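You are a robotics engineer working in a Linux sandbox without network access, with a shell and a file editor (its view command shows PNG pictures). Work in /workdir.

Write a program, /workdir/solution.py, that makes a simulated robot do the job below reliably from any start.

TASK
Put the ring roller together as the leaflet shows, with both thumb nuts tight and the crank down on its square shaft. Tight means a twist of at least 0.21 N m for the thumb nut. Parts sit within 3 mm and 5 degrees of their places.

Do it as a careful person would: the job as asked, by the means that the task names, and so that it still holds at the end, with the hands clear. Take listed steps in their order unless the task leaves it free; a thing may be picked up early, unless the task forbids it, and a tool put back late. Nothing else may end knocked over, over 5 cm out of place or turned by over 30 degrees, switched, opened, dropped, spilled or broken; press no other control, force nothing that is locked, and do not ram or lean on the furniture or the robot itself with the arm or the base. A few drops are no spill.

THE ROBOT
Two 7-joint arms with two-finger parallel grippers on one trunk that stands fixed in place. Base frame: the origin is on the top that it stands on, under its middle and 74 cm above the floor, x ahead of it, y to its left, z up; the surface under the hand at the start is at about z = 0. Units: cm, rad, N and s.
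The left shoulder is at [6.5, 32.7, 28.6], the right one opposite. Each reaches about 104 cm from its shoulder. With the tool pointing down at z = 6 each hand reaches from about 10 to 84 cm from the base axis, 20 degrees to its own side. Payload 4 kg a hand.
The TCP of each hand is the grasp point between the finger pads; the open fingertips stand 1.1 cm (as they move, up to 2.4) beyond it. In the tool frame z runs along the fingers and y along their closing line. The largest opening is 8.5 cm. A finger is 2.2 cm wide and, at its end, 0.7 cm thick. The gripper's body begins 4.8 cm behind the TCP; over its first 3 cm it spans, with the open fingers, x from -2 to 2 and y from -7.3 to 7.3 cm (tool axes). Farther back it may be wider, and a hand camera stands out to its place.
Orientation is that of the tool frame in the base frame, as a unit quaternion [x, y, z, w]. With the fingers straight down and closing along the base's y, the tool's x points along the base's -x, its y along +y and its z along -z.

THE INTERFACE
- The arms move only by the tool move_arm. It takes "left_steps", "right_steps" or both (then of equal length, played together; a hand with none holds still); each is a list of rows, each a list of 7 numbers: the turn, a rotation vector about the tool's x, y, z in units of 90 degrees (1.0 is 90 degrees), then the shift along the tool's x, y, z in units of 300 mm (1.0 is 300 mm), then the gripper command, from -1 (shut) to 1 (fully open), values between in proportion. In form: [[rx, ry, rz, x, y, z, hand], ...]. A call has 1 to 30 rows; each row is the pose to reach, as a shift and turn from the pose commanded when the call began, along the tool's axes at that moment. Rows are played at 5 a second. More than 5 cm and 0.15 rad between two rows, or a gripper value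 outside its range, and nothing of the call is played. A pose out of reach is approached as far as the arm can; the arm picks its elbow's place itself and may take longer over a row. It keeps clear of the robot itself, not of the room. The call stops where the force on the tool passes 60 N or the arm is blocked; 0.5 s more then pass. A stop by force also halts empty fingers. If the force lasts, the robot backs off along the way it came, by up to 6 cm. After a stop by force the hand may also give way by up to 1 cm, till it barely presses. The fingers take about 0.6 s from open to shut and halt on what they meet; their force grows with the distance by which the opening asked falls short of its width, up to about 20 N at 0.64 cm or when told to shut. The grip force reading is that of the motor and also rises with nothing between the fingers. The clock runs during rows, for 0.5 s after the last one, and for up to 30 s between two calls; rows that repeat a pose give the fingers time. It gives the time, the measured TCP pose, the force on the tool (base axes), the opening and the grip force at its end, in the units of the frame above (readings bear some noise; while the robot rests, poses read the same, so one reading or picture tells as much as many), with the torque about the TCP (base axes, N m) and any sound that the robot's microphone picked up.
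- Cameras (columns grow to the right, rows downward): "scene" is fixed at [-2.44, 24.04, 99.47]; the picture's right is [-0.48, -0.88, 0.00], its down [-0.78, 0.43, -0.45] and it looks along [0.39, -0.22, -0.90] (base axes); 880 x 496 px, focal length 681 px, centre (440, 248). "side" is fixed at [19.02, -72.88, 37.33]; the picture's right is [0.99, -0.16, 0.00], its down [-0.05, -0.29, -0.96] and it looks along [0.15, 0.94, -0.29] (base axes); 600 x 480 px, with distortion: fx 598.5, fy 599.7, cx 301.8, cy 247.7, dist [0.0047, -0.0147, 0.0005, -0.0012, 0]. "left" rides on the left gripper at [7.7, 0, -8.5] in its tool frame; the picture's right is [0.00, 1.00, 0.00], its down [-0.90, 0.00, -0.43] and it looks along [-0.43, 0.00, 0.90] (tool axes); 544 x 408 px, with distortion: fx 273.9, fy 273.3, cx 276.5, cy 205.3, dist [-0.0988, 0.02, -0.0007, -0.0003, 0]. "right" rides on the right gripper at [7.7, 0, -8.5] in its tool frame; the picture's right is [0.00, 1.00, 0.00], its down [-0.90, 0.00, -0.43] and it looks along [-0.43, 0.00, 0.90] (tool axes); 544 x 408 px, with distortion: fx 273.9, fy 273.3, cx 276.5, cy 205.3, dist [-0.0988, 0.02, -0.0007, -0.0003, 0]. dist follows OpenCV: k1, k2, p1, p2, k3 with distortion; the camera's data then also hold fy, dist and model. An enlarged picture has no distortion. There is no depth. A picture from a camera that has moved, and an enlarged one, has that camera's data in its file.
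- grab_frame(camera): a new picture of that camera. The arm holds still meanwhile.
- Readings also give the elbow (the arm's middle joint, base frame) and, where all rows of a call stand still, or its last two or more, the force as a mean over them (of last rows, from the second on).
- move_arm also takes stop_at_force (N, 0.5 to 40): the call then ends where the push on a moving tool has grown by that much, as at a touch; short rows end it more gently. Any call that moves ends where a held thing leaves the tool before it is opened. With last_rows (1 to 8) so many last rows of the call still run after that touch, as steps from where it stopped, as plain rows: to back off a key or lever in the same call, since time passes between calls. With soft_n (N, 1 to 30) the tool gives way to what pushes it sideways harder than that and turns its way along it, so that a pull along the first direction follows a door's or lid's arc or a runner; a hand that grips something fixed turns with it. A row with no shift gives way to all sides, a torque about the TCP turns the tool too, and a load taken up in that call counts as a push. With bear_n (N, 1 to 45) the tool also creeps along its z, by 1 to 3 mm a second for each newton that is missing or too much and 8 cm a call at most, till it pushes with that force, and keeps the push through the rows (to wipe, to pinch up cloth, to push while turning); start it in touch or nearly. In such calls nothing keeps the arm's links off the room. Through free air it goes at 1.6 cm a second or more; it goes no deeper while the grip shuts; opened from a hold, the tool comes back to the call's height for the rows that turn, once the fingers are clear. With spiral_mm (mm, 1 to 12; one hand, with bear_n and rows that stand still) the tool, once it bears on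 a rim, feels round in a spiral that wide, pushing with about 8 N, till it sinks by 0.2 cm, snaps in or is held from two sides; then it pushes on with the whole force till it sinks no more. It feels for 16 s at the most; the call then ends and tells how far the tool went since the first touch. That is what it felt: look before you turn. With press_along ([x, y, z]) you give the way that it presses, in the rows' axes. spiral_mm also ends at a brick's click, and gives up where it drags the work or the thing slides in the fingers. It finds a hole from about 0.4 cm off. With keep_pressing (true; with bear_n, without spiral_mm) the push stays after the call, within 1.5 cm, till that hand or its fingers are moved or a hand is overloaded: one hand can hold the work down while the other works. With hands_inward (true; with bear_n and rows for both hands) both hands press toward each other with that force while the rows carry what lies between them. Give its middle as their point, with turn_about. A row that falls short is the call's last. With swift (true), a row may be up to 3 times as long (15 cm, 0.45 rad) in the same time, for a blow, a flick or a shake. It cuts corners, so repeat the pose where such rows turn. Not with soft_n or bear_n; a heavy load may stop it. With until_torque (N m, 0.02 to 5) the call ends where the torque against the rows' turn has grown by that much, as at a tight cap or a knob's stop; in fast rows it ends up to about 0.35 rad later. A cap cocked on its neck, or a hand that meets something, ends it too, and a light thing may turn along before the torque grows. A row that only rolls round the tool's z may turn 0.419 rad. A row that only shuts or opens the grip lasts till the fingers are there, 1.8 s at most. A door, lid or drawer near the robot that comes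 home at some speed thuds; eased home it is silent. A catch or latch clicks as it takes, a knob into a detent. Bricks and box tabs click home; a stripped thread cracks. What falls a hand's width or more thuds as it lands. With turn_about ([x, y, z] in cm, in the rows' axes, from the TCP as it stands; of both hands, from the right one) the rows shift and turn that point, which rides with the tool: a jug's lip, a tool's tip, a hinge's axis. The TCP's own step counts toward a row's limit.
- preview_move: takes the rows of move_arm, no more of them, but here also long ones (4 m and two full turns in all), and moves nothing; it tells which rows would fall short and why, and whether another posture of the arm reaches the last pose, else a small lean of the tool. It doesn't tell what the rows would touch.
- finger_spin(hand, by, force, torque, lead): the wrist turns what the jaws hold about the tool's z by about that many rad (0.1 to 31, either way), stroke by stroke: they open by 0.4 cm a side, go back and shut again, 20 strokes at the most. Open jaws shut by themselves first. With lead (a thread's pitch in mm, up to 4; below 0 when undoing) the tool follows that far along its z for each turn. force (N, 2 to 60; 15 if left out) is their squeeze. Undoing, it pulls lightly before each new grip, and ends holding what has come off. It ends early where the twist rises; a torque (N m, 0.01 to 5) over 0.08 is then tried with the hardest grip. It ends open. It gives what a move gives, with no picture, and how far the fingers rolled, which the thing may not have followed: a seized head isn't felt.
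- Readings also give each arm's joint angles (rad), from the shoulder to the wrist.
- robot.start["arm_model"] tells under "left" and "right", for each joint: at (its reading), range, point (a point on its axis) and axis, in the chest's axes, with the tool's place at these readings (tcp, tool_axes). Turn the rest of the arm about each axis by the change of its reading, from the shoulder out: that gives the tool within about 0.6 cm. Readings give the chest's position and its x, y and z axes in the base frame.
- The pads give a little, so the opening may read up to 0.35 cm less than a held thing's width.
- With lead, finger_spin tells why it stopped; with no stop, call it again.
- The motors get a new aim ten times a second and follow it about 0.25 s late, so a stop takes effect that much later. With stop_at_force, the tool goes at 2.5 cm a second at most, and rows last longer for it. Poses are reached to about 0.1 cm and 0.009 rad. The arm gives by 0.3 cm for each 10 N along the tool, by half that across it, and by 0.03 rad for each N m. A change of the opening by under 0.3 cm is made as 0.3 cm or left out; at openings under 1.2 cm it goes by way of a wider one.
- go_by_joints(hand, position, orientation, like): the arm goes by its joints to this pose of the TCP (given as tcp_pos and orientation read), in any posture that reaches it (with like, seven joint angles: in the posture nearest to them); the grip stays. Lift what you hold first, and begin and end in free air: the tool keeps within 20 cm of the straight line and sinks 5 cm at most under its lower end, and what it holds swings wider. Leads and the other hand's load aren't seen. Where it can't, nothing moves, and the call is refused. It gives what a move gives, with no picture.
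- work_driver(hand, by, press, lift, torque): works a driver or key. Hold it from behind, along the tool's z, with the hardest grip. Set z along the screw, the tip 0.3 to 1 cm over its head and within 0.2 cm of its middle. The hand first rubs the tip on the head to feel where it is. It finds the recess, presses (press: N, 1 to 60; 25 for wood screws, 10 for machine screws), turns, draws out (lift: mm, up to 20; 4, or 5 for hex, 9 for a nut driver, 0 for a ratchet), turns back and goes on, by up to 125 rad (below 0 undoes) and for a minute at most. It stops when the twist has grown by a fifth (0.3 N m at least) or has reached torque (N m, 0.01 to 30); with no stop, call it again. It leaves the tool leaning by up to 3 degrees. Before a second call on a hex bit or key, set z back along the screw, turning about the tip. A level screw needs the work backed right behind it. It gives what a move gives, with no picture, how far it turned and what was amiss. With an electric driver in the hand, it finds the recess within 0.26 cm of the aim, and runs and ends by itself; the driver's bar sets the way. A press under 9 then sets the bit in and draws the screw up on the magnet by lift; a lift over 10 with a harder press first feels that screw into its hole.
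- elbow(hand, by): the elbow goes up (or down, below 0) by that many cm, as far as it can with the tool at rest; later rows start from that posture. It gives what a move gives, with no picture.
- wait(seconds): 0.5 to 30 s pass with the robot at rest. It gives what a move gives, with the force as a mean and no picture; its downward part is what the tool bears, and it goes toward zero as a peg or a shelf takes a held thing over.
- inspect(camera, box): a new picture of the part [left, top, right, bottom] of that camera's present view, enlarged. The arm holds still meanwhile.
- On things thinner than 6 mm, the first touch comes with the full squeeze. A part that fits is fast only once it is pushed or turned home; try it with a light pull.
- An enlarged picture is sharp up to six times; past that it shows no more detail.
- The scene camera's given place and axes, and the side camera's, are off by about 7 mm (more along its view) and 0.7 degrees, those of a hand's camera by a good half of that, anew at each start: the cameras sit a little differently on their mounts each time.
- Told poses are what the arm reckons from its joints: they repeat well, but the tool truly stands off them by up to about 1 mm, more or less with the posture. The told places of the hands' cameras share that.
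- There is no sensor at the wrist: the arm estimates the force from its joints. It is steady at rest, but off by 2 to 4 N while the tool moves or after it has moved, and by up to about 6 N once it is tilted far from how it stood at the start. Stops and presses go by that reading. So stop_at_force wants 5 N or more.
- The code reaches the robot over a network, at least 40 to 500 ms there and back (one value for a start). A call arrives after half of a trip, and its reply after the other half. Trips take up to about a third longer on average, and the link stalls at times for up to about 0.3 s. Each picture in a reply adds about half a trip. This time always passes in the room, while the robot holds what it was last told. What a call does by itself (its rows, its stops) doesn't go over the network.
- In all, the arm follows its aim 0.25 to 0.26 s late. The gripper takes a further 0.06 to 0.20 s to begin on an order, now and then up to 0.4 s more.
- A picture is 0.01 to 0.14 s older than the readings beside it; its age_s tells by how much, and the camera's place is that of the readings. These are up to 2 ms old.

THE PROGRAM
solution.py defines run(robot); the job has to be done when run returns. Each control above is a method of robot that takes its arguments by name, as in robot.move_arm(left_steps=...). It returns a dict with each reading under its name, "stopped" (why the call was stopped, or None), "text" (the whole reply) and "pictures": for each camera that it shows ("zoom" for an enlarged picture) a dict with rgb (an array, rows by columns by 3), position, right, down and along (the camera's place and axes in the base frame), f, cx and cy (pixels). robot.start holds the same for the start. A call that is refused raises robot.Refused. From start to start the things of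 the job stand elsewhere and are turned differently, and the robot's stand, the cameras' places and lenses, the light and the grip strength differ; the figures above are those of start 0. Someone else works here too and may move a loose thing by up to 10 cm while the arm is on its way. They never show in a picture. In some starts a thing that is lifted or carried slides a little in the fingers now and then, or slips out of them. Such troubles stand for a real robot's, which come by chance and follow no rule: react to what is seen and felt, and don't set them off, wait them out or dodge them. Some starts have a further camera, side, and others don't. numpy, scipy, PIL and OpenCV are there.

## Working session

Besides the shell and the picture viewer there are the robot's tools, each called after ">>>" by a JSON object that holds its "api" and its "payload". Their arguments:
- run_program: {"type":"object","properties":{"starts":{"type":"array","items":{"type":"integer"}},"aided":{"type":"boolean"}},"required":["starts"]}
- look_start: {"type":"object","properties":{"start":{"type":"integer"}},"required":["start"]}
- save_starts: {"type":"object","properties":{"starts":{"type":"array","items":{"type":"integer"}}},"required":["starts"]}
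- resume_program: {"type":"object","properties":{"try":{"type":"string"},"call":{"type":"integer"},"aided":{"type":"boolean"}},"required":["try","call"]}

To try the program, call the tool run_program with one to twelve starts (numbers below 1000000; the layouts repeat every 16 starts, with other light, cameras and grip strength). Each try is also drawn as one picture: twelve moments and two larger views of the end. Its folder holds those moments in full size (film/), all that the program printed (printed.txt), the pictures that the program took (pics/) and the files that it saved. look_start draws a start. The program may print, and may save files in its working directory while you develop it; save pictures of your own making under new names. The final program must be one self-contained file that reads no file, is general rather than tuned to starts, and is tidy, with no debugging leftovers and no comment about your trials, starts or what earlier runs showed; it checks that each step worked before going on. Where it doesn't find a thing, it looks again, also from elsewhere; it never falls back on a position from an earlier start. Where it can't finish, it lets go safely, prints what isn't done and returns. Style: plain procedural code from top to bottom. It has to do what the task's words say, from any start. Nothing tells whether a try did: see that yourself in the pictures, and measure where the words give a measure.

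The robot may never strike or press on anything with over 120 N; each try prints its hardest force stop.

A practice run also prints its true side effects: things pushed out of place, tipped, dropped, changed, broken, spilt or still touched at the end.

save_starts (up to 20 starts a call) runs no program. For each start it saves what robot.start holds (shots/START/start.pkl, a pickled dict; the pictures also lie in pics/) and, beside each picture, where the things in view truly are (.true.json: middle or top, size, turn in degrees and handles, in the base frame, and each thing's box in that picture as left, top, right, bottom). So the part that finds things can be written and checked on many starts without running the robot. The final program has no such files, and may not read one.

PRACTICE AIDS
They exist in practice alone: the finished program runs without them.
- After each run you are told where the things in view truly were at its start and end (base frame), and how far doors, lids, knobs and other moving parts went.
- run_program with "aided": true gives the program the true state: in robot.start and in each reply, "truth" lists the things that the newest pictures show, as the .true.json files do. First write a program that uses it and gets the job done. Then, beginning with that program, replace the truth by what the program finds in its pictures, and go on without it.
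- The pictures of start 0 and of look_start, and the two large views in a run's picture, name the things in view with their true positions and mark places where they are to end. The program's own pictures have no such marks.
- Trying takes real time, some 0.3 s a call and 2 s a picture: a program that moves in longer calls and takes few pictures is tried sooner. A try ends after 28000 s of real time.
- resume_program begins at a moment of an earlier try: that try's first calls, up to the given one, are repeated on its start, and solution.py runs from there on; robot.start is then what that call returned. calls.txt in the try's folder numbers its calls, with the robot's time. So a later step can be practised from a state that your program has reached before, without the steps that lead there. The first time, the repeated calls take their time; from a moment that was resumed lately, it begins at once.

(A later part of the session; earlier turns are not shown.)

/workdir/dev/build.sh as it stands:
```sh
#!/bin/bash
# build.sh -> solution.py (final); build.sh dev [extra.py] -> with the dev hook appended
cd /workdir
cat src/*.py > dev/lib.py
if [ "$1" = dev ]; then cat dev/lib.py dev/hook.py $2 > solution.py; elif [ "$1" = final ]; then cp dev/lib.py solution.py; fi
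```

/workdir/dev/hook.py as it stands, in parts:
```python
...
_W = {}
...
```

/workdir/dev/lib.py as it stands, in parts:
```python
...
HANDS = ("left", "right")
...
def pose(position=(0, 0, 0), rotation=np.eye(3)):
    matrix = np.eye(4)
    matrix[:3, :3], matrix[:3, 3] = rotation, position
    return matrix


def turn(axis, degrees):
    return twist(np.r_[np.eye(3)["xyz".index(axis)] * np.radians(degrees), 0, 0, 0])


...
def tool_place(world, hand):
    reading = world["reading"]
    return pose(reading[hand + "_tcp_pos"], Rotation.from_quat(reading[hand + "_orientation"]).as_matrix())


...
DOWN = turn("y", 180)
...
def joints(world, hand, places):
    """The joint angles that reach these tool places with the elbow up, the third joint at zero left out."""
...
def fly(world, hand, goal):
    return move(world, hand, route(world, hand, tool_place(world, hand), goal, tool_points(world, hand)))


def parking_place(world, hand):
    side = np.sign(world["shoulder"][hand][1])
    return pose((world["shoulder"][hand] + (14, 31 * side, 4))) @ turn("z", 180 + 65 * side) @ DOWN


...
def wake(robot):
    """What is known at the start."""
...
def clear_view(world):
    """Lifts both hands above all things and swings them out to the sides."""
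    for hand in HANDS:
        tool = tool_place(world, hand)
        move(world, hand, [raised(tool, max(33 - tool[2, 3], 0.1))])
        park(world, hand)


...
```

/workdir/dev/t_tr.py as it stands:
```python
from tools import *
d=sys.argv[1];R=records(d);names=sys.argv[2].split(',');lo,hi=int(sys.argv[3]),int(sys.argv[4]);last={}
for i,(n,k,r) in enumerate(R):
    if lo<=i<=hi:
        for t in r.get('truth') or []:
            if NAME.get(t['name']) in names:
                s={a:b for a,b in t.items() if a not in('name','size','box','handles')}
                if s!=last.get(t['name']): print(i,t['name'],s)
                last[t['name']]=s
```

```bash
cd /workdir && dev/lg 012_start0 '#1 ' 'STEP 1' 230 | head -90
```

```text
[   1.0] #1 mv left 1  p [38.2, 25.77, 35.45] w 8.5 F [-0.4, 0.0, -0.9] Mz 0.0 q [ 2.1 -0.5  1.3  1.7  0.5  1.6  2.4]  
[   6.4] #2 mv left 22  p [28.91, 55.28, 33.5] w 8.5 F [-0.6, -0.8, 0.3] Mz 0.29 q [ 0.9 -0.1  1.5  1.8  0.1  1.4  0.9]  
[   9.5] #3 mv left 10  p [20.05, 64.06, 32.52] w 8.5 F [0.1, -1.8, -0.6] Mz 0.07 q [ 0.8 -0.2  1.8  1.7  0.2  1.4 -0.1]  
[  10.8] #4 mv right 2  p [45.05, -9.06, 33.01] w 8.5 F [0.3, 0.1, 0.4] Mz -0.27 q [ 0.2  0.4 -0.5  1.3  0.2  1.5  2.4]  
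[  16.2] #5 mv right 22  p [32.97, -50.06, 32.73] w 8.5 F [1.0, 0.0, -0.1] Mz -0.08 q [-0.4  0.   0.2  1.8 -0.   1.3  0.8]  
[  19.3] #6 mv right 10  p [20.07, -64.07, 32.58] w 8.5 F [0.7, -0.7, -0.7] Mz -0.08 q [-0.7  0.1  0.5  1.7 -0.   1.3  0.1]  
[  19.3]   <find_leaflet> leaflet[60.43 13.62 13.3 ] t0 h7 q24.61 s0.00
[  19.3]   <search> ['plate[31.08  6.08  2.65] t0 h-0 q0.83 s1.00']
[  26.5] #8 mv right 18  p [33.28, 5.03, 23.37] w 8.5 F [1.3, -1.7, -1.1] Mz -0.13 q [ 0.7  0.5 -0.4  1.5  0.2  1.2 -1.7]  
[  33.2] #10 mv right 22  p [29.57, 6.98, 23.38] w 8.5 F [-0.3, -0.9, 1.0] Mz -0.2 q [ 0.4  0.7 -1.2  1.5  0.7  1.3  0.7]  
[  34.6] #11 mv right 2  p [29.21, 7.05, 23.4] w 8.5 F [2.1, 0.4, -0.8] Mz 0.16 q [ 0.4  0.7 -1.2  1.5  0.7  1.4  1. ]  
[  42.0] #13 mv right 22  p [28.67, -55.51, 30.67] w 8.5 F [0.6, 1.1, 1.1] Mz -0.1 q [-1.3  0.1 -0.5  1.8  0.   1.3  0.4]  
[  44.1] #14 mv right 6  p [20.05, -64.06, 32.58] w 8.5 F [0.8, 0.6, 0.5] Mz -0.19 q [-1.5  0.1 -0.4  1.7  0.   1.3 -0. ]  
[  48.8] #15 mv left 15  p [32.76, 7.86, 23.63] w 8.5 F [-0.6, -0.5, 0.6] Mz 0.21 q [ 3.  -0.4  2.   1.9  0.4  1.1 -1.9]  
[  55.5] #17 mv left 22  p [29.87, 4.69, 23.23] w 8.5 F [0.3, -0.4, 0.6] Mz 0.26 q [ 3.1 -0.9  1.3  1.9  0.9  1.6  0.2]  
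[  56.8] #18 mv left 2  p [29.73, 4.44, 23.39] w 8.5 F [-0.8, 0.1, 0.5] Mz 0.05 q [ 3.1 -0.9  1.4  1.9  0.9  1.5  0.5]  
[  62.9] #20 mv left 22  p [24.28, 59.07, 31.11] w 8.5 F [-0.2, -0.5, 0.1] Mz 0.0 q [ 1.  -0.7  1.2  1.8  0.7  1.6 -0.5]  
[  64.8] #21 mv left 4  p [20.03, 64.03, 32.59] w 8.5 F [-0.1, -2.4, -1.9] Mz 0.17 q [ 0.9 -0.6  1.3  1.7  0.6  1.6 -0.8]  
[  64.8]   <calibrate> (True, array([31.3 ,  6.09,  0.  ]), np.float64(-0.04908164004448649), {'scene': array([-0.14, -0.17, -0.3 ,  0.16, -0.91, -0.84]), 'right': array([ 0.19, -0.04, -0.1 ,  0.09, -0.11, -0.77]), 'left': array([
[  64.8]   <search> ['crank[ 42.01 -17.72   4.78] t1 h-112 q0.76 s1.00', 'crank_rest[ 40.23 -13.93   1.79] t0 h-58 q0.59 s0.78', 'roller_rest[ 27.54 -28.98   1.1 ] t0 h0 q0.76 s0.60']
[  64.8]   <search> ['bridge[ 14.11 -14.87   0.5 ] t0 h99 q0.90 s1.00', 'drive[17.92 -2.32  2.5 ] t90 h-95 q0.85 s1.00']
[  64.8]   <search> ['nut[18.05 15.17  0.75] t0 h1 q0.77 s1.00', 'roller[26.75 23.68  1.5 ] t0 h-1 q0.78 s1.00', 'roller[18.13  6.73  1.5 ] t0 h-1 q0.80 s1.00']
[  64.8]   <search> ['bush[38.6  34.53  1.75] t0 h-1 q0.82 s1.00', 'bush[38.63 23.13  1.75] t0 h-1 q0.81 s1.00']
[  64.8]   <search> ['nut[35.17 43.82  0.75] t0 h-0 q0.81 s1.00']
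[  64.8]   <survey> ['plate[31.3   6.09  3.73] t0 h-0 q0.83 s1.00', 'crank[ 42.01 -17.72   4.78] t1 h-112 q0.76 s1.00', 'crank_rest[ 40.23 -13.93   1.79] t0 h-58 q0.59 s0.78', 'roller_rest[ 27.54 -28.98   1.1 ] t0 h0 q0.76 s0.60',
[  64.8] === STEP 0 bush after call 28
[  64.8]   <survey> ['bush[38.6  34.53  1.75] t0 h-1 q0.82 s1.00', 'bush[38.63 23.13  1.75] t0 h-1 q0.81 s1.00']
[  64.8]   <best_plan> bush left c3.3 open4.0 w2.0 g[0.   0.   3.21] tilt 0/0 goal[28.3  10.59  2.  ] t0 h-90
[  64.8]   <best_plan> bush left c3.3 open4.0 w2.0 g[0.   0.   3.21] tilt 0/0 goal[28.3  10.59  2.  ] t0 h-90
[  78.6] #29 mv left 10  p [38.59, 34.49, 10.24] w 3.95 F [-1.3, -0.5, 0.9] Mz 0.36 q [ 2.3 -0.6  2.1  2.2  0.8  0.8 -1.8]  
[  78.6]   <best_plan> bush left c2.5 open4.0 w2.0 g[0.   0.   3.21] tilt 0/0 goal[28.3  10.59  2.  ] t0 h-90
[  83.4] #31 mv left 2 {'saf': 12} p [38.6, 34.38, 3.23] w 3.95 F [0.3, -0.4, 1.6] Mz 0.45 q [ 2.4 -0.8  2.3  2.3  1.1  0.6 -2. ]  
[  85.5] #32 mv left 1  p [38.54, 34.35, 3.25] w 1.96 F [1.2, -0.3, 0.9] Mz 0.45 q [ 2.4 -0.7  2.3  2.3  1.1  0.6 -2. ]  
[  85.5]   <close_on> True
[  85.5]   <pick> True
[  89.1] #33 mv left 13  p [28.26, 10.6, 12.6] w 1.96 F [-0.4, -0.2, 0.4] Mz 0.03 q [ 3.  -0.8  1.7  2.2  0.9  1.  -1.3]  
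[  89.1]   <measure_held> True change in tool frame [ 0.   -0.12 -0.01 -0.07 -0.13  0.07] [0.91 0.92 0.92]
[  89.1]   <plate_shift> [ 0.   -0.   -0.    0.01 -0.   -0.  ]
[  92.1] #36 mv left 1 {'saf': 10} p [28.37, 10.43, 11.04] w 1.96 F [-1.7, -0.1, -0.3] Mz 0.35 q [ 3.  -0.8  1.8  2.2  1.   1.  -1.3]  
[  95.3] #37 mv left 2 {'saf': 10} p [28.33, 10.38, 5.25] w 1.96 F [-0.7, -1.4, 2.0] Mz 0.31 q [ 3.1 -1.   1.8  2.3  1.3  1.  -1.5]  
[  96.5] #38 mv left 1  p [28.33, 10.38, 5.25] w 1.96 F [-1.2, -1.3, 1.4] Mz 0.3 q [ 3.1 -1.   1.8  2.3  1.3  1.  -1.5]  
[  96.5]   <measure_held> True change in tool frame [ 0.12  0.13 -0.02 -0.14 -0.02 -0.04] [0.88 0.62 0.89]
[  96.5]   <offset> (array([0.07, 0.02, 0.39]), array([-0.02, -0.07]), 'h -0.3')
[  96.5]   <lower_onto_seat> True
[  98.6] #40 mv left 1  p [28.33, 10.38, 5.25] w 3.01 F [-1.1, -1.2, 1.2] Mz 0.31 q [ 3.1 -1.   1.8  2.3  1.3  1.  -1.5]  
[ 100.1] #41 mv left 3  p [28.22, 10.42, 12.26] w 3.01 F [-0.3, 0.7, -2.6] Mz 0.02 q [ 3.  -0.9  1.6  2.2  1.   1.1 -1.4]  
[ 100.1]   <plate_shift> [ 0.   -0.   -0.01 -0.03  0.   -0.  ]
[ 100.1]   <offset> (array([0.01, 0.09, 0.07]), array([-0.01,  0.  ]), 'h 1.2')
[ 100.1]   <confirm> (True, 'bush[28.3  10.59  3.75] t0 h-89 q0.88 s0.89')
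[ 100.1] === STEP 1 bush after call 43
```

```bash
cd /workdir && dev/lg 012_start13 'STEP 8' '' 230 | head -70
```

```text
[ 281.5] === STEP 8 crank after call 169
[ 281.5]   <survey> ['crank[ 40.99 -14.41   2.81] t88 h67 q0.63 s1.00']
[ 281.5]   <offset> (array([13.21,  1.81, 87.63]), array([  1.46, -13.13]), 'h 69.4')
[ 283.8] #170 mv right 2  p [33.54, -4.21, 21.11] w 8.52 F [-1.2, -0.8, -0.6] Mz 0.08 q [ 1.   0.3  0.2  1.8 -0.1  1.  -0.7]  
[ 283.8]   <read_square> -2.409791616037549
[ 283.8]   <best_plan> crank left c18.6 open1.7 w0.8 g[6.   1.72 2.8 ] tilt 5/90 goal[34.65 -4.17  6.55] t0 h-3
[ 283.8]   <best_plan> crank left c18.6 open1.7 w0.8 g[6.   1.72 2.8 ] tilt 5/90 goal[34.65 -4.17  6.55] t0 h-3
[ 288.2] #172 mv right 16  p [20.23, -64.11, 32.47] w 8.52 F [-1.8, -0.7, 2.4] Mz -0.18 q [-0.1  0.1  1.2  1.7 -0.1  1.4  0.2]  
[ 294.0] #173 mv left 22  p [37.86, -6.69, 14.95] w 1.68 F [1.7, 0.4, 1.1] Mz -0.18 q [ 0.4  0.8 -1.   1.5  0.8  1.3  0.2]  
[ 295.1] #174 mv left 2  p [39.84, -13.4, 11.49] w 1.68 F [0.1, -1.5, 2.2] Mz 0.04 q [ 0.5  1.  -1.   1.3  0.9  1.3  0.4]  
[ 295.1]   <best_plan> crank left c17.5 open1.7 w0.8 g[6.   1.72 2.8 ] tilt 5/90 goal[34.65 -4.17  6.55] t0 h-3
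[ 301.4] #176 mv left 2 {'saf': 12} p [41.0, -13.67, 3.66] w 1.68 F [1.2, -0.7, 0.3] Mz 0.06 q [ 0.6  1.1 -0.9  1.3  1.   1.2  0.5]  
[ 302.7] #177 mv left 1  p [40.98, -13.65, 3.63] w 0.79 F [1.0, 0.2, 1.3] Mz 0.0 q [ 0.6  1.1 -0.9  1.3  1.   1.2  0.5]  
[ 302.7]   <close_on> True
[ 302.7]   <pick> True
[ 307.9] #178 mv left 21  p [40.77, -2.71, 14.23] w 0.79 F [-0.4, 3.0, -4.0] Mz 0.16 q [-0.6  1.7 -1.1  2.   2.2 -0.4  1.2]  
[ 307.9]   <measure_held> True change in tool frame [-0.43 -7.37 -0.26  0.11 -0.1   0.3 ] [0.53 0.77 0.77]
[ 307.9]   <plate_shift> [-0.   -0.    0.    0.12 -0.06  0.  ]
[ 309.9] #181 mv left 1 {'saf': 10} p [40.98, -2.59, 12.6] w 0.79 F [-1.7, 2.8, -1.6] Mz 0.35 q [-0.5  1.6 -1.   1.9  2.4 -0.6  1. ]  
[ 311.5] #182 mv left 1 {'saf': 10} p [41.0, -2.47, 11.63] w 0.79 F [-2.5, 4.2, 0.7] Mz 0.43 q [-0.5  1.6 -1.   1.9  2.4 -0.6  1.1] STOP1 touch
[ 312.4] #183 mv left 1  p [41.01, -2.47, 11.62] w 0.79 F [-2.3, 3.9, 2.6] Mz 0.47 q [-0.5  1.6 -1.   1.9  2.4 -0.6  1.1]  
[ 312.4]   <measure_held> True change in tool frame [ 0.16 -0.15 -0.41  0.01 -0.04  0.11] [0.76 0.77 0.77]
[ 312.4]   <offset> (array([0.1 , 2.53, 1.02]), array([-0.06, -0.08]), 'h 0.1')
[ 313.6] #185 mv left 1  p [40.99, -2.5, 13.32] w 0.79 F [-3.7, 1.9, -2.6] Mz 0.7 q [-0.5  1.6 -1.   1.9  2.4 -0.6  1. ]  
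[ 314.4] #186 mv left 1  p [40.94, -2.37, 14.15] w 0.79 F [-1.9, 3.2, -3.8] Mz 0.42 q [-0.5  1.6 -1.   1.9  2.4 -0.6  1. ]  
[ 314.4]   <measure_held> True change in tool frame [ 0.54  2.72  0.36 -0.11  0.08  0.29] [0.75 0.79 0.79]
[ 314.4]   <plate_shift> [-0.   -0.    0.01  0.09 -0.07  0.  ]
[ 316.4] #189 mv left 1 {'saf': 10} p [40.9, -2.04, 12.56] w 0.79 F [-0.6, 3.5, -2.1] Mz 0.35 q [-0.6  1.6 -1.   1.9  2.4 -0.5  1.1]  
[ 318.2] #190 mv left 1 {'saf': 10} p [40.88, -2.18, 9.26] w 0.0 F [-1.4, 3.0, 0.4] Mz 0.34 q [-0.6  1.7 -1.   1.9  2.4 -0.6  1.1] STOP1 the held thing left the tool; the commanded pose is now the  
[ 319.1] #191 mv left 1  p [40.89, -2.19, 9.26] w 0.0 F [-1.1, 3.2, 0.3] Mz 0.31 q [-0.6  1.7 -1.   1.9  2.4 -0.6  1.1]  
[ 319.1]   <lower_onto_seat> False
[ 319.1]   <set_down> None
[ 324.7] #192 mv left 22  p [22.53, 58.3, 29.7] w 8.47 F [1.3, -0.4, 0.9] Mz -0.19 q [-1.2  0.1 -0.1  1.8  3.1 -1.3  3.1]  left hand out of reach, approached as far as the arm can: row 21 (row 21: joint 5, 7 at its end (1 is at th
[ 324.7]   <search> ['crank[40.53 -6.24  6.81] t156 h164 q0.58 s0.75']
[ 324.7]   <survey> ['crank[40.53 -6.24  6.81] t156 h164 q0.58 s0.75']
[ 324.7]   <offset> (array([  9.22,  11.79, 156.14]), array([ 8.98, -2.06]), 'h 166.5')
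[ 327.8] #195 mv left 22  p [22.64, 58.15, 29.7] w 8.47 F [1.5, -1.0, 1.4] Mz -0.22 q [-1.2  0.1 -0.1  1.8  3.1 -1.3  3.1]  left hand out of reach, approached as far as the arm can: row 1 (row 1: joint 5, 7 at its end (1 is at the
[ 327.8]   <read_square> -2.409791616037549
[ 327.8]   <best_plan> crank right c28.4 open2.8 w0.8 g[ 3.   -1.72  2.8 ] tilt 84/90 goal[34.65 -4.17  6.55] t0 h-3
[ 327.8]   <best_plan> crank right c28.4 open2.8 w0.8 g[ 3.   -1.72  2.8 ] tilt 84/90 goal[34.65 -4.17  6.55] t0 h-3
[ 329.1] #197 mv left 2  p [22.65, 58.42, 29.81] w 8.47 F [1.0, -0.3, 1.6] Mz -0.25 q [-1.2  0.1 -0.1  1.8  3.1 -1.3  3.1]  left hand out of reach, approached as far as the arm can: row 1 (row 1: joint 5, 7 at its end (1 is at the
[ 333.5] #198 mv right 18  p [39.1, -14.68, 9.44] w 2.76 F [-1.1, 0.2, -1.2] Mz -0.06 q [-0.3  1.3  0.2  2.3 -1.5  1.6  2.5]  
[ 333.5]   <pick> False
[ 344.4] #201 mv left 2  p [22.66, 58.49, 29.92] w 8.47 F [1.5, -0.3, 0.9] Mz -0.27 q [-1.2  0.1 -0.1  1.8  3.1 -1.3  3.1]  left hand out of reach, approached as far as the arm can: row 1 (row 1: joint 5, 7 at its end (1 is at the
[ 348.6] #202 mv right 18  p [19.82, -64.07, 32.54] w 2.76 F [-2.4, -0.7, -0.2] Mz -0.11 q [-0.2  0.1  1.1  1.7 -0.1  1.4  0.2]  
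[ 352.0] #205 mv left 2  p [22.71, 58.7, 30.0] w 8.47 F [0.3, -0.8, 0.9] Mz -0.22 q [-1.1  0.1  0.   1.8  3.1 -1.3  3.1]  left hand out of reach, approached as far as the arm can: row 1 (row 1: joint 5, 7 at its end (1 is at the s
[ 353.7] #206 mv right 4  p [22.15, -49.17, 32.06] w 8.52 F [-1.3, -0.3, -0.5] Mz 0.06 q [ 0.1 -0.3  0.6  2.   0.2  1.4 -0.5]  
[ 355.0] #208 mv left 2  p [22.63, 58.87, 30.13] w 8.47 F [-0.5, -1.3, 0.2] Mz -0.19 q [-1.1  0.1  0.   1.8  3.1 -1.3  3.1]  left hand out of reach, approached as far as the arm can: row 1 (row 1: joint 5, 7 at its end (1 is at th
[ 358.9] #209 mv right 12  p [22.12, -2.56, 32.11] w 8.52 F [-0.6, -0.9, -1.4] Mz 0.04 q [ 0.6  0.1 -0.5  1.7  0.1  1.3 -1.7]  
[ 364.1] #211 mv right 17  p [20.3, -63.87, 32.79] w 8.52 F [0.4, -0.9, -0.7] Mz -0.14 q [-0.6  0.1  0.6  1.7 -0.   1.4  0.1]  
[ 365.6] #212 mv left 3  p [22.64, 57.26, 30.44] w 8.47 F [0.1, 0.5, 1.1] Mz -0.13 q [-0.5  0.   0.6  1.9  3.1 -1.3  3.1]  left hand out of reach, approached as far as the arm can: row 1 (row 1: joint 5, 7 at its end (1 is at the 
[ 370.9] #214 mv left 7  p [44.6, 39.15, 31.97] w 8.47 F [0.8, -0.5, 1.0] Mz -0.18 q [ 0.8  0.4  1.4  1.6  2.7 -1.5  2.7]  
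[ 374.2] #216 mv left 8  p [25.47, 58.47, 32.37] w 8.47 F [0.6, -0.4, 0.1] Mz -0.11 q [ 0.6  0.1  1.6  1.8  3.1 -1.3  3.1]  left hand out of reach, approached as far as the arm can: row 7 (row 7: joint 5, 7 at its end (1 is at the
[ 377.3] #217 mv right 8  p [44.14, -39.35, 32.03] w 8.52 F [-1.1, -0.5, -1.5] Mz 0.08 q [-0.   0.2  0.1  1.6 -0.   1.3 -0.8]  
[ 377.3]   <search> ['crank[41.36 -4.05  6.53] t159 h1 q0.61 s0.56']
[ 377.3]   <survey> ['crank[41.36 -4.05  6.53] t159 h1 q0.61 s0.56']
[ 377.3]   <offset> (array([  3.46,  11.36, 159.44]), array([ 3.46, -0.11]), 'h 3.8')
[ 380.9] #220 mv left 2  p [25.28, 58.76, 32.35] w 8.47 F [1.2, -0.1, -0.5] Mz -0.1 q [ 0.5  0.1  1.6  1.8  3.1 -1.3  3.1]  left hand out of reach, approached as far as the arm can: row 1 (row 1: joint 5, 7 at its end (1 is at the
[ 385.1] #221 mv right 14  p [33.92, -5.01, 21.23] w 8.52 F [0.1, -0.2, -0.4] Mz -0.14 q [ 0.5  0.3 -0.3  1.8  0.1  1.  -0.1]  
[ 385.1]   <read_square> -9.244378232664937
[ 385.1]   <best_plan> crank left c26.6 open2.8 w0.8 g[ 3.91 -1.61  2.8 ] tilt 79/90 goal[34.65 -4.17  6.55] t0 h171
[ 385.1]   <best_plan> crank left c26.6 open2.8 w0.8 g[ 3.91 -1.61  2.8 ] tilt 79/90 goal[34.65 -4.17  6.55] t0 h171
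[ 390.5] #223 mv right 17  p [20.13, -63.98, 32.31] w 8.52 F [-2.0, -0.6, -1.2] Mz 0.01 q [-0.6  0.1  0.6  1.7 -0.   1.3  0.1]  
[ 392.0] #224 mv left 21  p [25.3, 59.56, 30.43] w 2.76 F [0.5, 0.4, 1.0] Mz -0.11 q [ 0.6  0.1  1.7  1.9  3.1 -1.2  3.1]  left hand out of reach, approached as far as the arm can: row 1 (row 1: joint 5, 7 at its end (1 is at the 
[ 392.0]   <best_plan> crank left c26.6 open2.8 w0.8 g[ 3.91 -1.61  2.8 ] tilt 79/90 goal[34.65 -4.17  6.55] t0 h171
[ 392.9] #225 mv left 22  p [25.39, 59.55, 30.31] w 2.76 F [0.3, 1.0, 0.5] Mz -0.13 q [ 0.6  0.1  1.6  1.9  3.1 -1.2  3.1]  left hand out of reach, approached as far as the arm can: row 1 (row 1: joint 5, 7 at its end (1 is at the
[ 392.9]   <best_plan> crank left c39.3 open2.2 w0.8 g[ 3.   -1.72  2.8 ] tilt 86/90 goal[34.65 -4.17  6.55] t0 h171
[ 398.2] #226 mv left 22  p [39.38, 4.92, 12.27] w 2.16 F [-1.6, 2.0, -1.1] Mz 0.45 q [ 0.1  1.2  0.2  2.1  1.6 -1.7  1.4]  
[ 399.2] #227 mv left 1  p [40.04, 4.58, 8.84] w 2.16 F [-0.8, 2.3, 0.2] Mz 0.24 q [ 0.1  1.2  0.2  2.1  1.6 -1.7  1.4]  
[ 399.2]   <search> ['crank[ 36.96 -14.45   5.13] t169 h-76 q0.66 s0.50']
```

```bash
cd /workdir && dev/lg 012_start5 'STEP 8' '' 200 | head -40; cd dev; python replay.py 012_start13 169 175 179 184 187; python t_tr.py 012_start13 crank 165 200
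```

```text
[ 267.6] === STEP 8 crank after call 169
[ 267.6]   <survey> ['crank[35.99 22.88  3.79] t2 h147 q0.68 s1.00']
[ 267.6]   <offset> (array([ 6.92, -0.46,  1.8 ]), array([5.52, 4.18]), 'h 146.9')
[ 270.0] #170 mv left 4  p [34.62, 17.1, 21.2] w 8.52 F [1.2, 0.4, -3.0] Mz -0.23 q [-0.5  0.8 -1.6  2.   0.8  1.3  0.1]  
[ 270.0]   <read_square> 0.20711483251555488
[ 270.0]   <best_plan> crank left c9.3 open4.3 w2.3 g[10.05 -1.05  7.81] tilt 30/30 goal[34.7  15.96  6.55] t0 h-90
[ 270.0]   <best_plan> crank left c9.3 open4.3 w2.3 g[10.05 -1.05  7.81] tilt 30/30 goal[34.7  15.96  6.55] t0 h-90
[ 275.3] #172 mv left 20  p [33.8, 29.64, 13.6] w 4.28 F [-0.4, 0.3, -1.7] Mz 0.0 q [-1.   0.7 -1.   2.   0.2  1.  -1.1]  
[ 275.3]   <best_plan> crank left c9.0 open4.3 w2.3 g[10.05 -1.05  7.81] tilt 30/30 goal[34.7  15.96  6.55] t0 h-90
[ 285.0] #174 mv left 2 {'saf': 12} p [32.11, 26.42, 7.53] w 4.28 F [0.5, -0.7, -0.5] Mz 0.06 q [-0.8  0.8 -0.9  2.2  0.2  0.7 -1.2]  
[ 286.8] #175 mv left 1  p [32.09, 26.42, 7.53] w 2.28 F [-0.1, -1.2, -0.3] Mz 0.05 q [-0.8  0.8 -0.9  2.2  0.2  0.7 -1.2]  
[ 286.8]   <close_on> True
[ 286.8]   <pick> True
[ 292.1] #176 mv left 22  p [31.5, 22.8, 17.38] w 2.28 F [2.9, -0.5, -2.2] Mz -0.2 q [-0.4  0.7 -1.6  2.2  0.9  1.4 -0. ]  
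[ 295.2] #177 mv left 12  p [33.57, 5.9, 19.25] w 2.28 F [1.9, 0.2, -2.7] Mz -0.24 q [ 0.2  0.8 -1.6  2.2  1.3  1.5  0.8]  
[ 295.2]   <measure_held> True change in tool frame [-0.03  0.64 -0.31 -0.13 -0.1   0.03] [0.7  0.72 0.73]
[ 295.2]   <plate_shift> [-0.    0.    0.01  0.02 -0.13 -0.  ]
[ 297.5] #180 mv left 1 {'saf': 10} p [33.68, 5.87, 17.66] w 2.28 F [2.8, -1.9, -2.8] Mz 0.08 q [ 0.2  0.9 -1.5  2.2  1.4  1.5  0.8]  
[ 299.5] #181 mv left 1 {'saf': 10} p [33.6, 5.86, 14.31] w 2.28 F [0.9, -0.2, -1.0] Mz -0.2 q [ 0.3  0.9 -1.5  2.3  1.5  1.5  0.7]  
[ 300.4] #182 mv left 1  p [33.59, 5.88, 14.31] w 2.28 F [1.0, -0.4, -0.9] Mz -0.2 q [ 0.3  0.9 -1.5  2.3  1.5  1.5  0.7]  
[ 300.4]   <measure_held> True change in tool frame [-0.36  0.51 -0.2  -0.06  0.02  0.04] [0.72 0.74 0.74]
[ 300.4]   <offset> (array([0.12, 0.08, 0.57]), array([-0.09,  0.08]), 'h -0.2')
[ 300.4]   <lower_onto_seat> True
[ 302.2] #184 mv left 1  p [33.63, 5.91, 14.2] w 3.32 F [1.6, 1.2, -0.1] Mz -0.22 q [ 0.3  0.9 -1.5  2.3  1.5  1.5  0.7]  
[ 303.6] #185 mv left 3  p [29.98, 5.91, 20.25] w 3.32 F [1.5, -0.8, -2.9] Mz -0.19 q [ 0.3  0.8 -1.6  2.2  1.3  1.6  0.7]  
[ 303.6]   <plate_shift> [-0.   -0.    0.02  0.05 -0.11 -0.  ]
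[ 303.6]   <offset> (array([0.08, 0.12, 0.29]), array([-0.02,  0.07]), 'h 0.2')
[ 303.6]   <confirm> (True, 'crank[34.75 11.06 10.45] t0 h-89 q0.69 s1.00')
[ 303.6]   <best_plan> crank right c1.4 open3.8 w1.8 g[5.   0.   4.01] tilt 0/0 goal[34.7  15.96  6.55] t0 h-90
[ 303.6]   <turn_crank> True
[ 303.6]   <set_down> None
[ 309.6] #188 mv left 22  p [23.47, 59.91, 28.35] w 3.32 F [3.0, -0.9, -2.5] Mz -0.1 q [-1.9  0.8 -2.   2.   0.9  1.7 -0. ]  
[ 312.4] #189 mv left 10  p [20.04, 64.05, 32.63] w 3.32 F [0.1, -1.4, -0.9] Mz -0.25 q [-2.2  0.6 -1.8  1.7  0.6  1.6 -0.7]  
175 crank[ 41.57 -14.93   1.89] t89 h64 q0.72 s0.91
179 crank[39.7  -4.81 15.43] t0 h5 q0.77 s0.63
184 crank[39.66 -4.56 12.89] t1 h-3 q0.77 s0.62
187 crank[39.53 -4.63 15.35] t1 h-5 q0.79 s0.65
165 crank {'centre': [41.5, -14.7, 1.3], 'yaw': 64.0, 'tilt': 90, 'foot_top_z': [-0.3, 2.8]}
177 crank {'centre': [41.7, -14.8, 1.3], 'yaw': 64.0, 'tilt': 89, 'foot_top_z': [-0.3, 2.9]}
178 crank {'centre': [39.6, -5.6, 15.3], 'yaw': -8.0, 'tilt': 2, 'foot_top_z': [11.3, 19.2]}
180 crank {'centre': [39.6, -5.6, 15.3], 'yaw': -8.0, 'tilt': 2, 'foot_top_z': [11.3, 19.3]}
181 crank {'centre': [39.4, -5.3, 13.6], 'yaw': -16.0, 'tilt': 2, 'foot_top_z': [9.7, 17.6]}
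182 crank {'centre': [39.4, -5.2, 12.8], 'yaw': -16.0, 'tilt': 3, 'foot_top_z': [8.7, 16.8]}
185 crank {'centre': [39.4, -5.2, 14.4], 'yaw': -16.0, 'tilt': 2, 'foot_top_z': [10.4, 18.4]}
186 crank {'centre': [39.3, -5.1, 15.2], 'yaw': -16.0, 'tilt': 3, 'foot_top_z': [11.2, 19.3]}
188 crank {'centre': [39.3, -5.1, 15.2], 'yaw': -16.0, 'tilt': 3, 'foot_top_z': [11.2, 19.2]}
189 crank {'centre': [39.4, -4.8, 13.6], 'yaw': -13.0, 'tilt': 2, 'foot_top_z': [9.7, 17.6]}
190 crank {'centre': [39.7, -5.7, 10.7], 'yaw': -16.0, 'tilt': 7, 'foot_top_z': [6.1, 15.2]}
```

View /workdir/v/a.png

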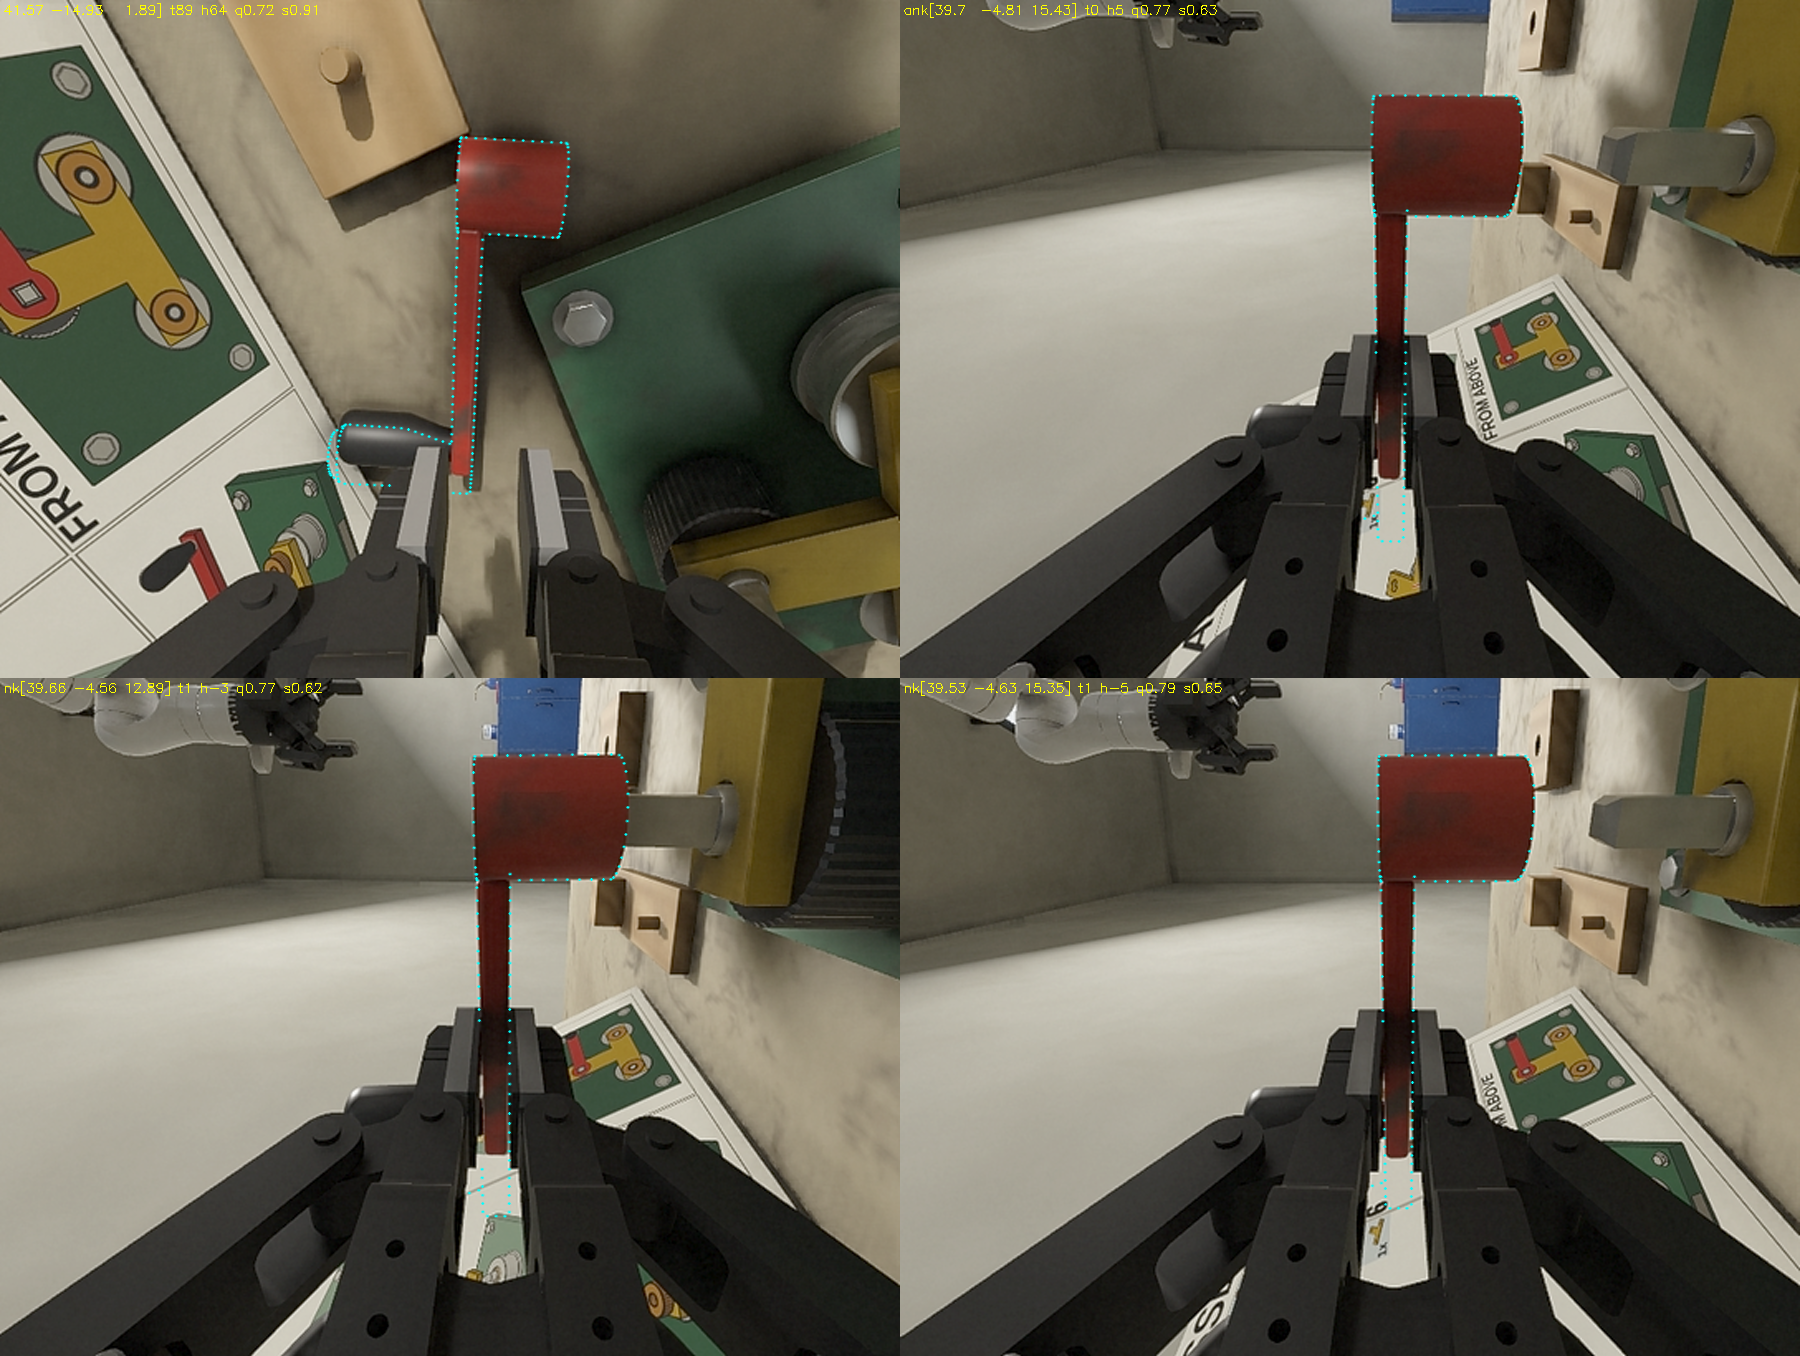

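```bash
cd /workdir && cat > dev/x_joints.py <<'EOF'

def run(robot):
    _W['cfg']={}
    world = wake(robot); r = world['robot']
    clear_view(world)
    def gbj(hand, like, place=None):
        place = parking_place(world, hand) if place is None else place
        try:
            world['reading'] = r.go_by_joints(hand=hand, position=place[:3,3].tolist(), orientation=Rotation.from_matrix(place[:3,:3]).as_quat().tolist(), like=like)
            print(hand, like, '->', world['reading'][hand+'_joint angles'], world['reading']['clock'], world['reading']['stopped'])
        except robot.Refused as e:
            print(hand, like, 'REFUSED', e)
    print({h: np.array(robot.start['arm_model'][h]['axis']).round(2).tolist() for h in HANDS})
    for hand in HANDS:
        print(hand, world['reading'][hand+'_joint angles'], joints(world, hand, tool_place(world, hand)))
        gbj(hand, [-1.15,.1,0,1.75,0,1.3,0])
    gbj('left', [-1.15,.1,0,1.75,3.0,-1.3,3.0])
    gbj('left', [-1.15,.1,0,1.75,0,1.3,0])
    gbj('right', [2.0,-.1,2.9,1.75,0,1.3,0])
    gbj('right', [-1.15,.1,0,1.75,0,1.3,0])
    for hand in HANDS:
        side = 1 if hand=='left' else -1
        world['parked'][hand]=False
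        for lean_axis, deg in (('x',30),('y',40)):
            p = pose((40, 20*side, 35)) @ turn('z', 200) @ turn(lean_axis, deg) @ DOWN
            fly(world, hand, p)
            print(hand, world['reading'][hand+'_joint angles'], joints(world, hand, tool_place(world, hand)))
        gbj(hand, [-1.15,.1,0,1.75,0,1.3,0])
EOF
dev/build.sh dev dev/x_joints.py
```

```text
(no output)
```

>>> {"api": "run_program", "payload": {"starts": [0], "aided": true}}

```text
start 0: the program ran to its end; ended at 64 s after 18 calls; force stops 0; side effects: none; picture: runs/013_start0/film.png
truly, at the start (base frame, cm): bronze bush middle [38.4, 34.3, 1.8], turned 13.0 degrees; grooved roller middle [18.1, 6.7, 1.5], turned 41.0 degrees; bronze bush middle [38.5, 23.0, 1.8], turned 132.0 degrees; grooved roller middle [26.6, 23.5, 1.5], turned 37.0 degrees; knurled drive roller middle [17.9, -2.4, 2.5], turned 85.0 degrees; bridge plate middle [14.1, -14.9, 0.5], turned 9.0 degrees; crank middle [41.8, -17.6, 5.1], turned -112.0 degrees; thumb nut middle [35.0, 43.5, 0.8], turned -82.0 degrees; thumb nut middle [18.0, 15.1, 0.8], turned 177.0 degrees; crank rest middle [40.2, -14.0, 1.8], turned -58.0 degrees; leaflet middle [60.5, 13.5, 13.3], turned -82.0 degrees; roller rest middle [27.5, -29.0, 1.1], turned -90.0 degrees; grease tin middle [67.0, -36.0, 4.3], turned -102.0 degrees
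truly, at the end (base frame, cm): bronze bush middle [38.4, 34.3, 1.8], turned 13.0 degrees; grooved roller middle [18.1, 6.7, 1.5], turned 41.0 degrees; bronze bush middle [38.5, 23.0, 1.8], turned 132.0 degrees; grooved roller middle [26.6, 23.5, 1.5], turned 37.0 degrees; knurled drive roller middle [17.9, -2.4, 2.5], turned 85.0 degrees; bridge plate middle [14.1, -14.9, 0.5], turned 9.0 degrees; crank middle [41.8, -17.6, 5.1], turned -112.0 degrees; thumb nut middle [35.0, 43.5, 0.8], turned -82.0 degrees; thumb nut middle [18.0, 15.1, 0.8], turned 177.0 degrees
{'left': [[0.0, 0.0, -1.0], [0.86, -0.51, 0.0], [0.23, 0.39, 0.89], [0.63, 0.63, -0.45], [0.7, -0.71, -0.01], [0.71, 0.7, 0.0], [0.0, -0.0, -1.0]], 'right': [[0.0, 0.0, 1.0], [-0.2, 0.98, 0.0], [-0.41, -0.08, -0.91], [-0.62, 0.75, 0.21], [-0.71, -0.66, 0.25], [-0.68, 0.74, 0.0], [-0.0, -0.0, 1.0]]}
left [0.833, -0.178, 1.847, 1.738, 0.176, 1.36, -0.148] [[1.14 0.08 1.71 0.   1.35 0.02]]
left [-1.15, 0.1, 0, 1.75, 0, 1.3, 0] -> [-1.086, 0.077, 0.068, 1.717, -0.002, 1.346, 0.021] 25.1 None
right [-0.712, 0.07, 0.48, 1.73, -0.037, 1.347, 0.066] [[-1.15  0.08  1.72  0.    1.35 -0.02]]
right [-1.15, 0.1, 0, 1.75, 0, 1.3, 0] -> [-1.1, 0.082, 0.054, 1.712, -0.003, 1.351, 0.021] 27.4 None
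left [-1.15, 0.1, 0, 1.75, 3.0, -1.3, 3.0] -> [-1.206, 0.082, -0.063, 1.714, 0.009, 1.346, 0.007] 28.8 None
left [-1.15, 0.1, 0, 1.75, 0, 1.3, 0] -> [-1.206, 0.08, -0.063, 1.714, 0.009, 1.346, 0.007] 30.2 None
right [2.0, -0.1, 2.9, 1.75, 0, 1.3, 0] -> [-0.777, 0.072, 0.408, 1.73, -0.03, 1.342, 0.056] 38.5 None
right [-1.15, 0.1, 0, 1.75, 0, 1.3, 0] -> [-1.059, 0.08, 0.096, 1.716, -0.003, 1.347, 0.019] 40.6 None
left [-0.609, -0.028, -0.525, 1.876, -0.564, 1.187, -0.086] [[ 0.06 -0.04  1.89 -0.55  1.17 -0.11]]
left [-0.702, -0.393, -1.136, 2.023, 0.194, 0.81, -0.937] [[-0.91 -0.1   2.05  0.76  1.08 -1.58]]
left [-1.15, 0.1, 0, 1.75, 0, 1.3, 0] -> [-1.241, 0.082, -0.098, 1.716, 0.009, 1.342, 0.009] 52.1 None
right [0.157, 0.314, -0.819, 1.578, 0.646, 1.676, -0.681] [[ 0.77  0.22  1.6  -0.48  1.55  0.48]]
right [-0.051, -0.332, -0.279, 2.203, -0.286, 0.578, 0.293] [[ 0.39 -0.32  2.21 -0.05  0.55  0.06]]
right [-1.15, 0.1, 0, 1.75, 0, 1.3, 0] -> [-1.162, 0.084, -0.012, 1.712, 0.0, 1.349, 0.012] 63.9 None
```

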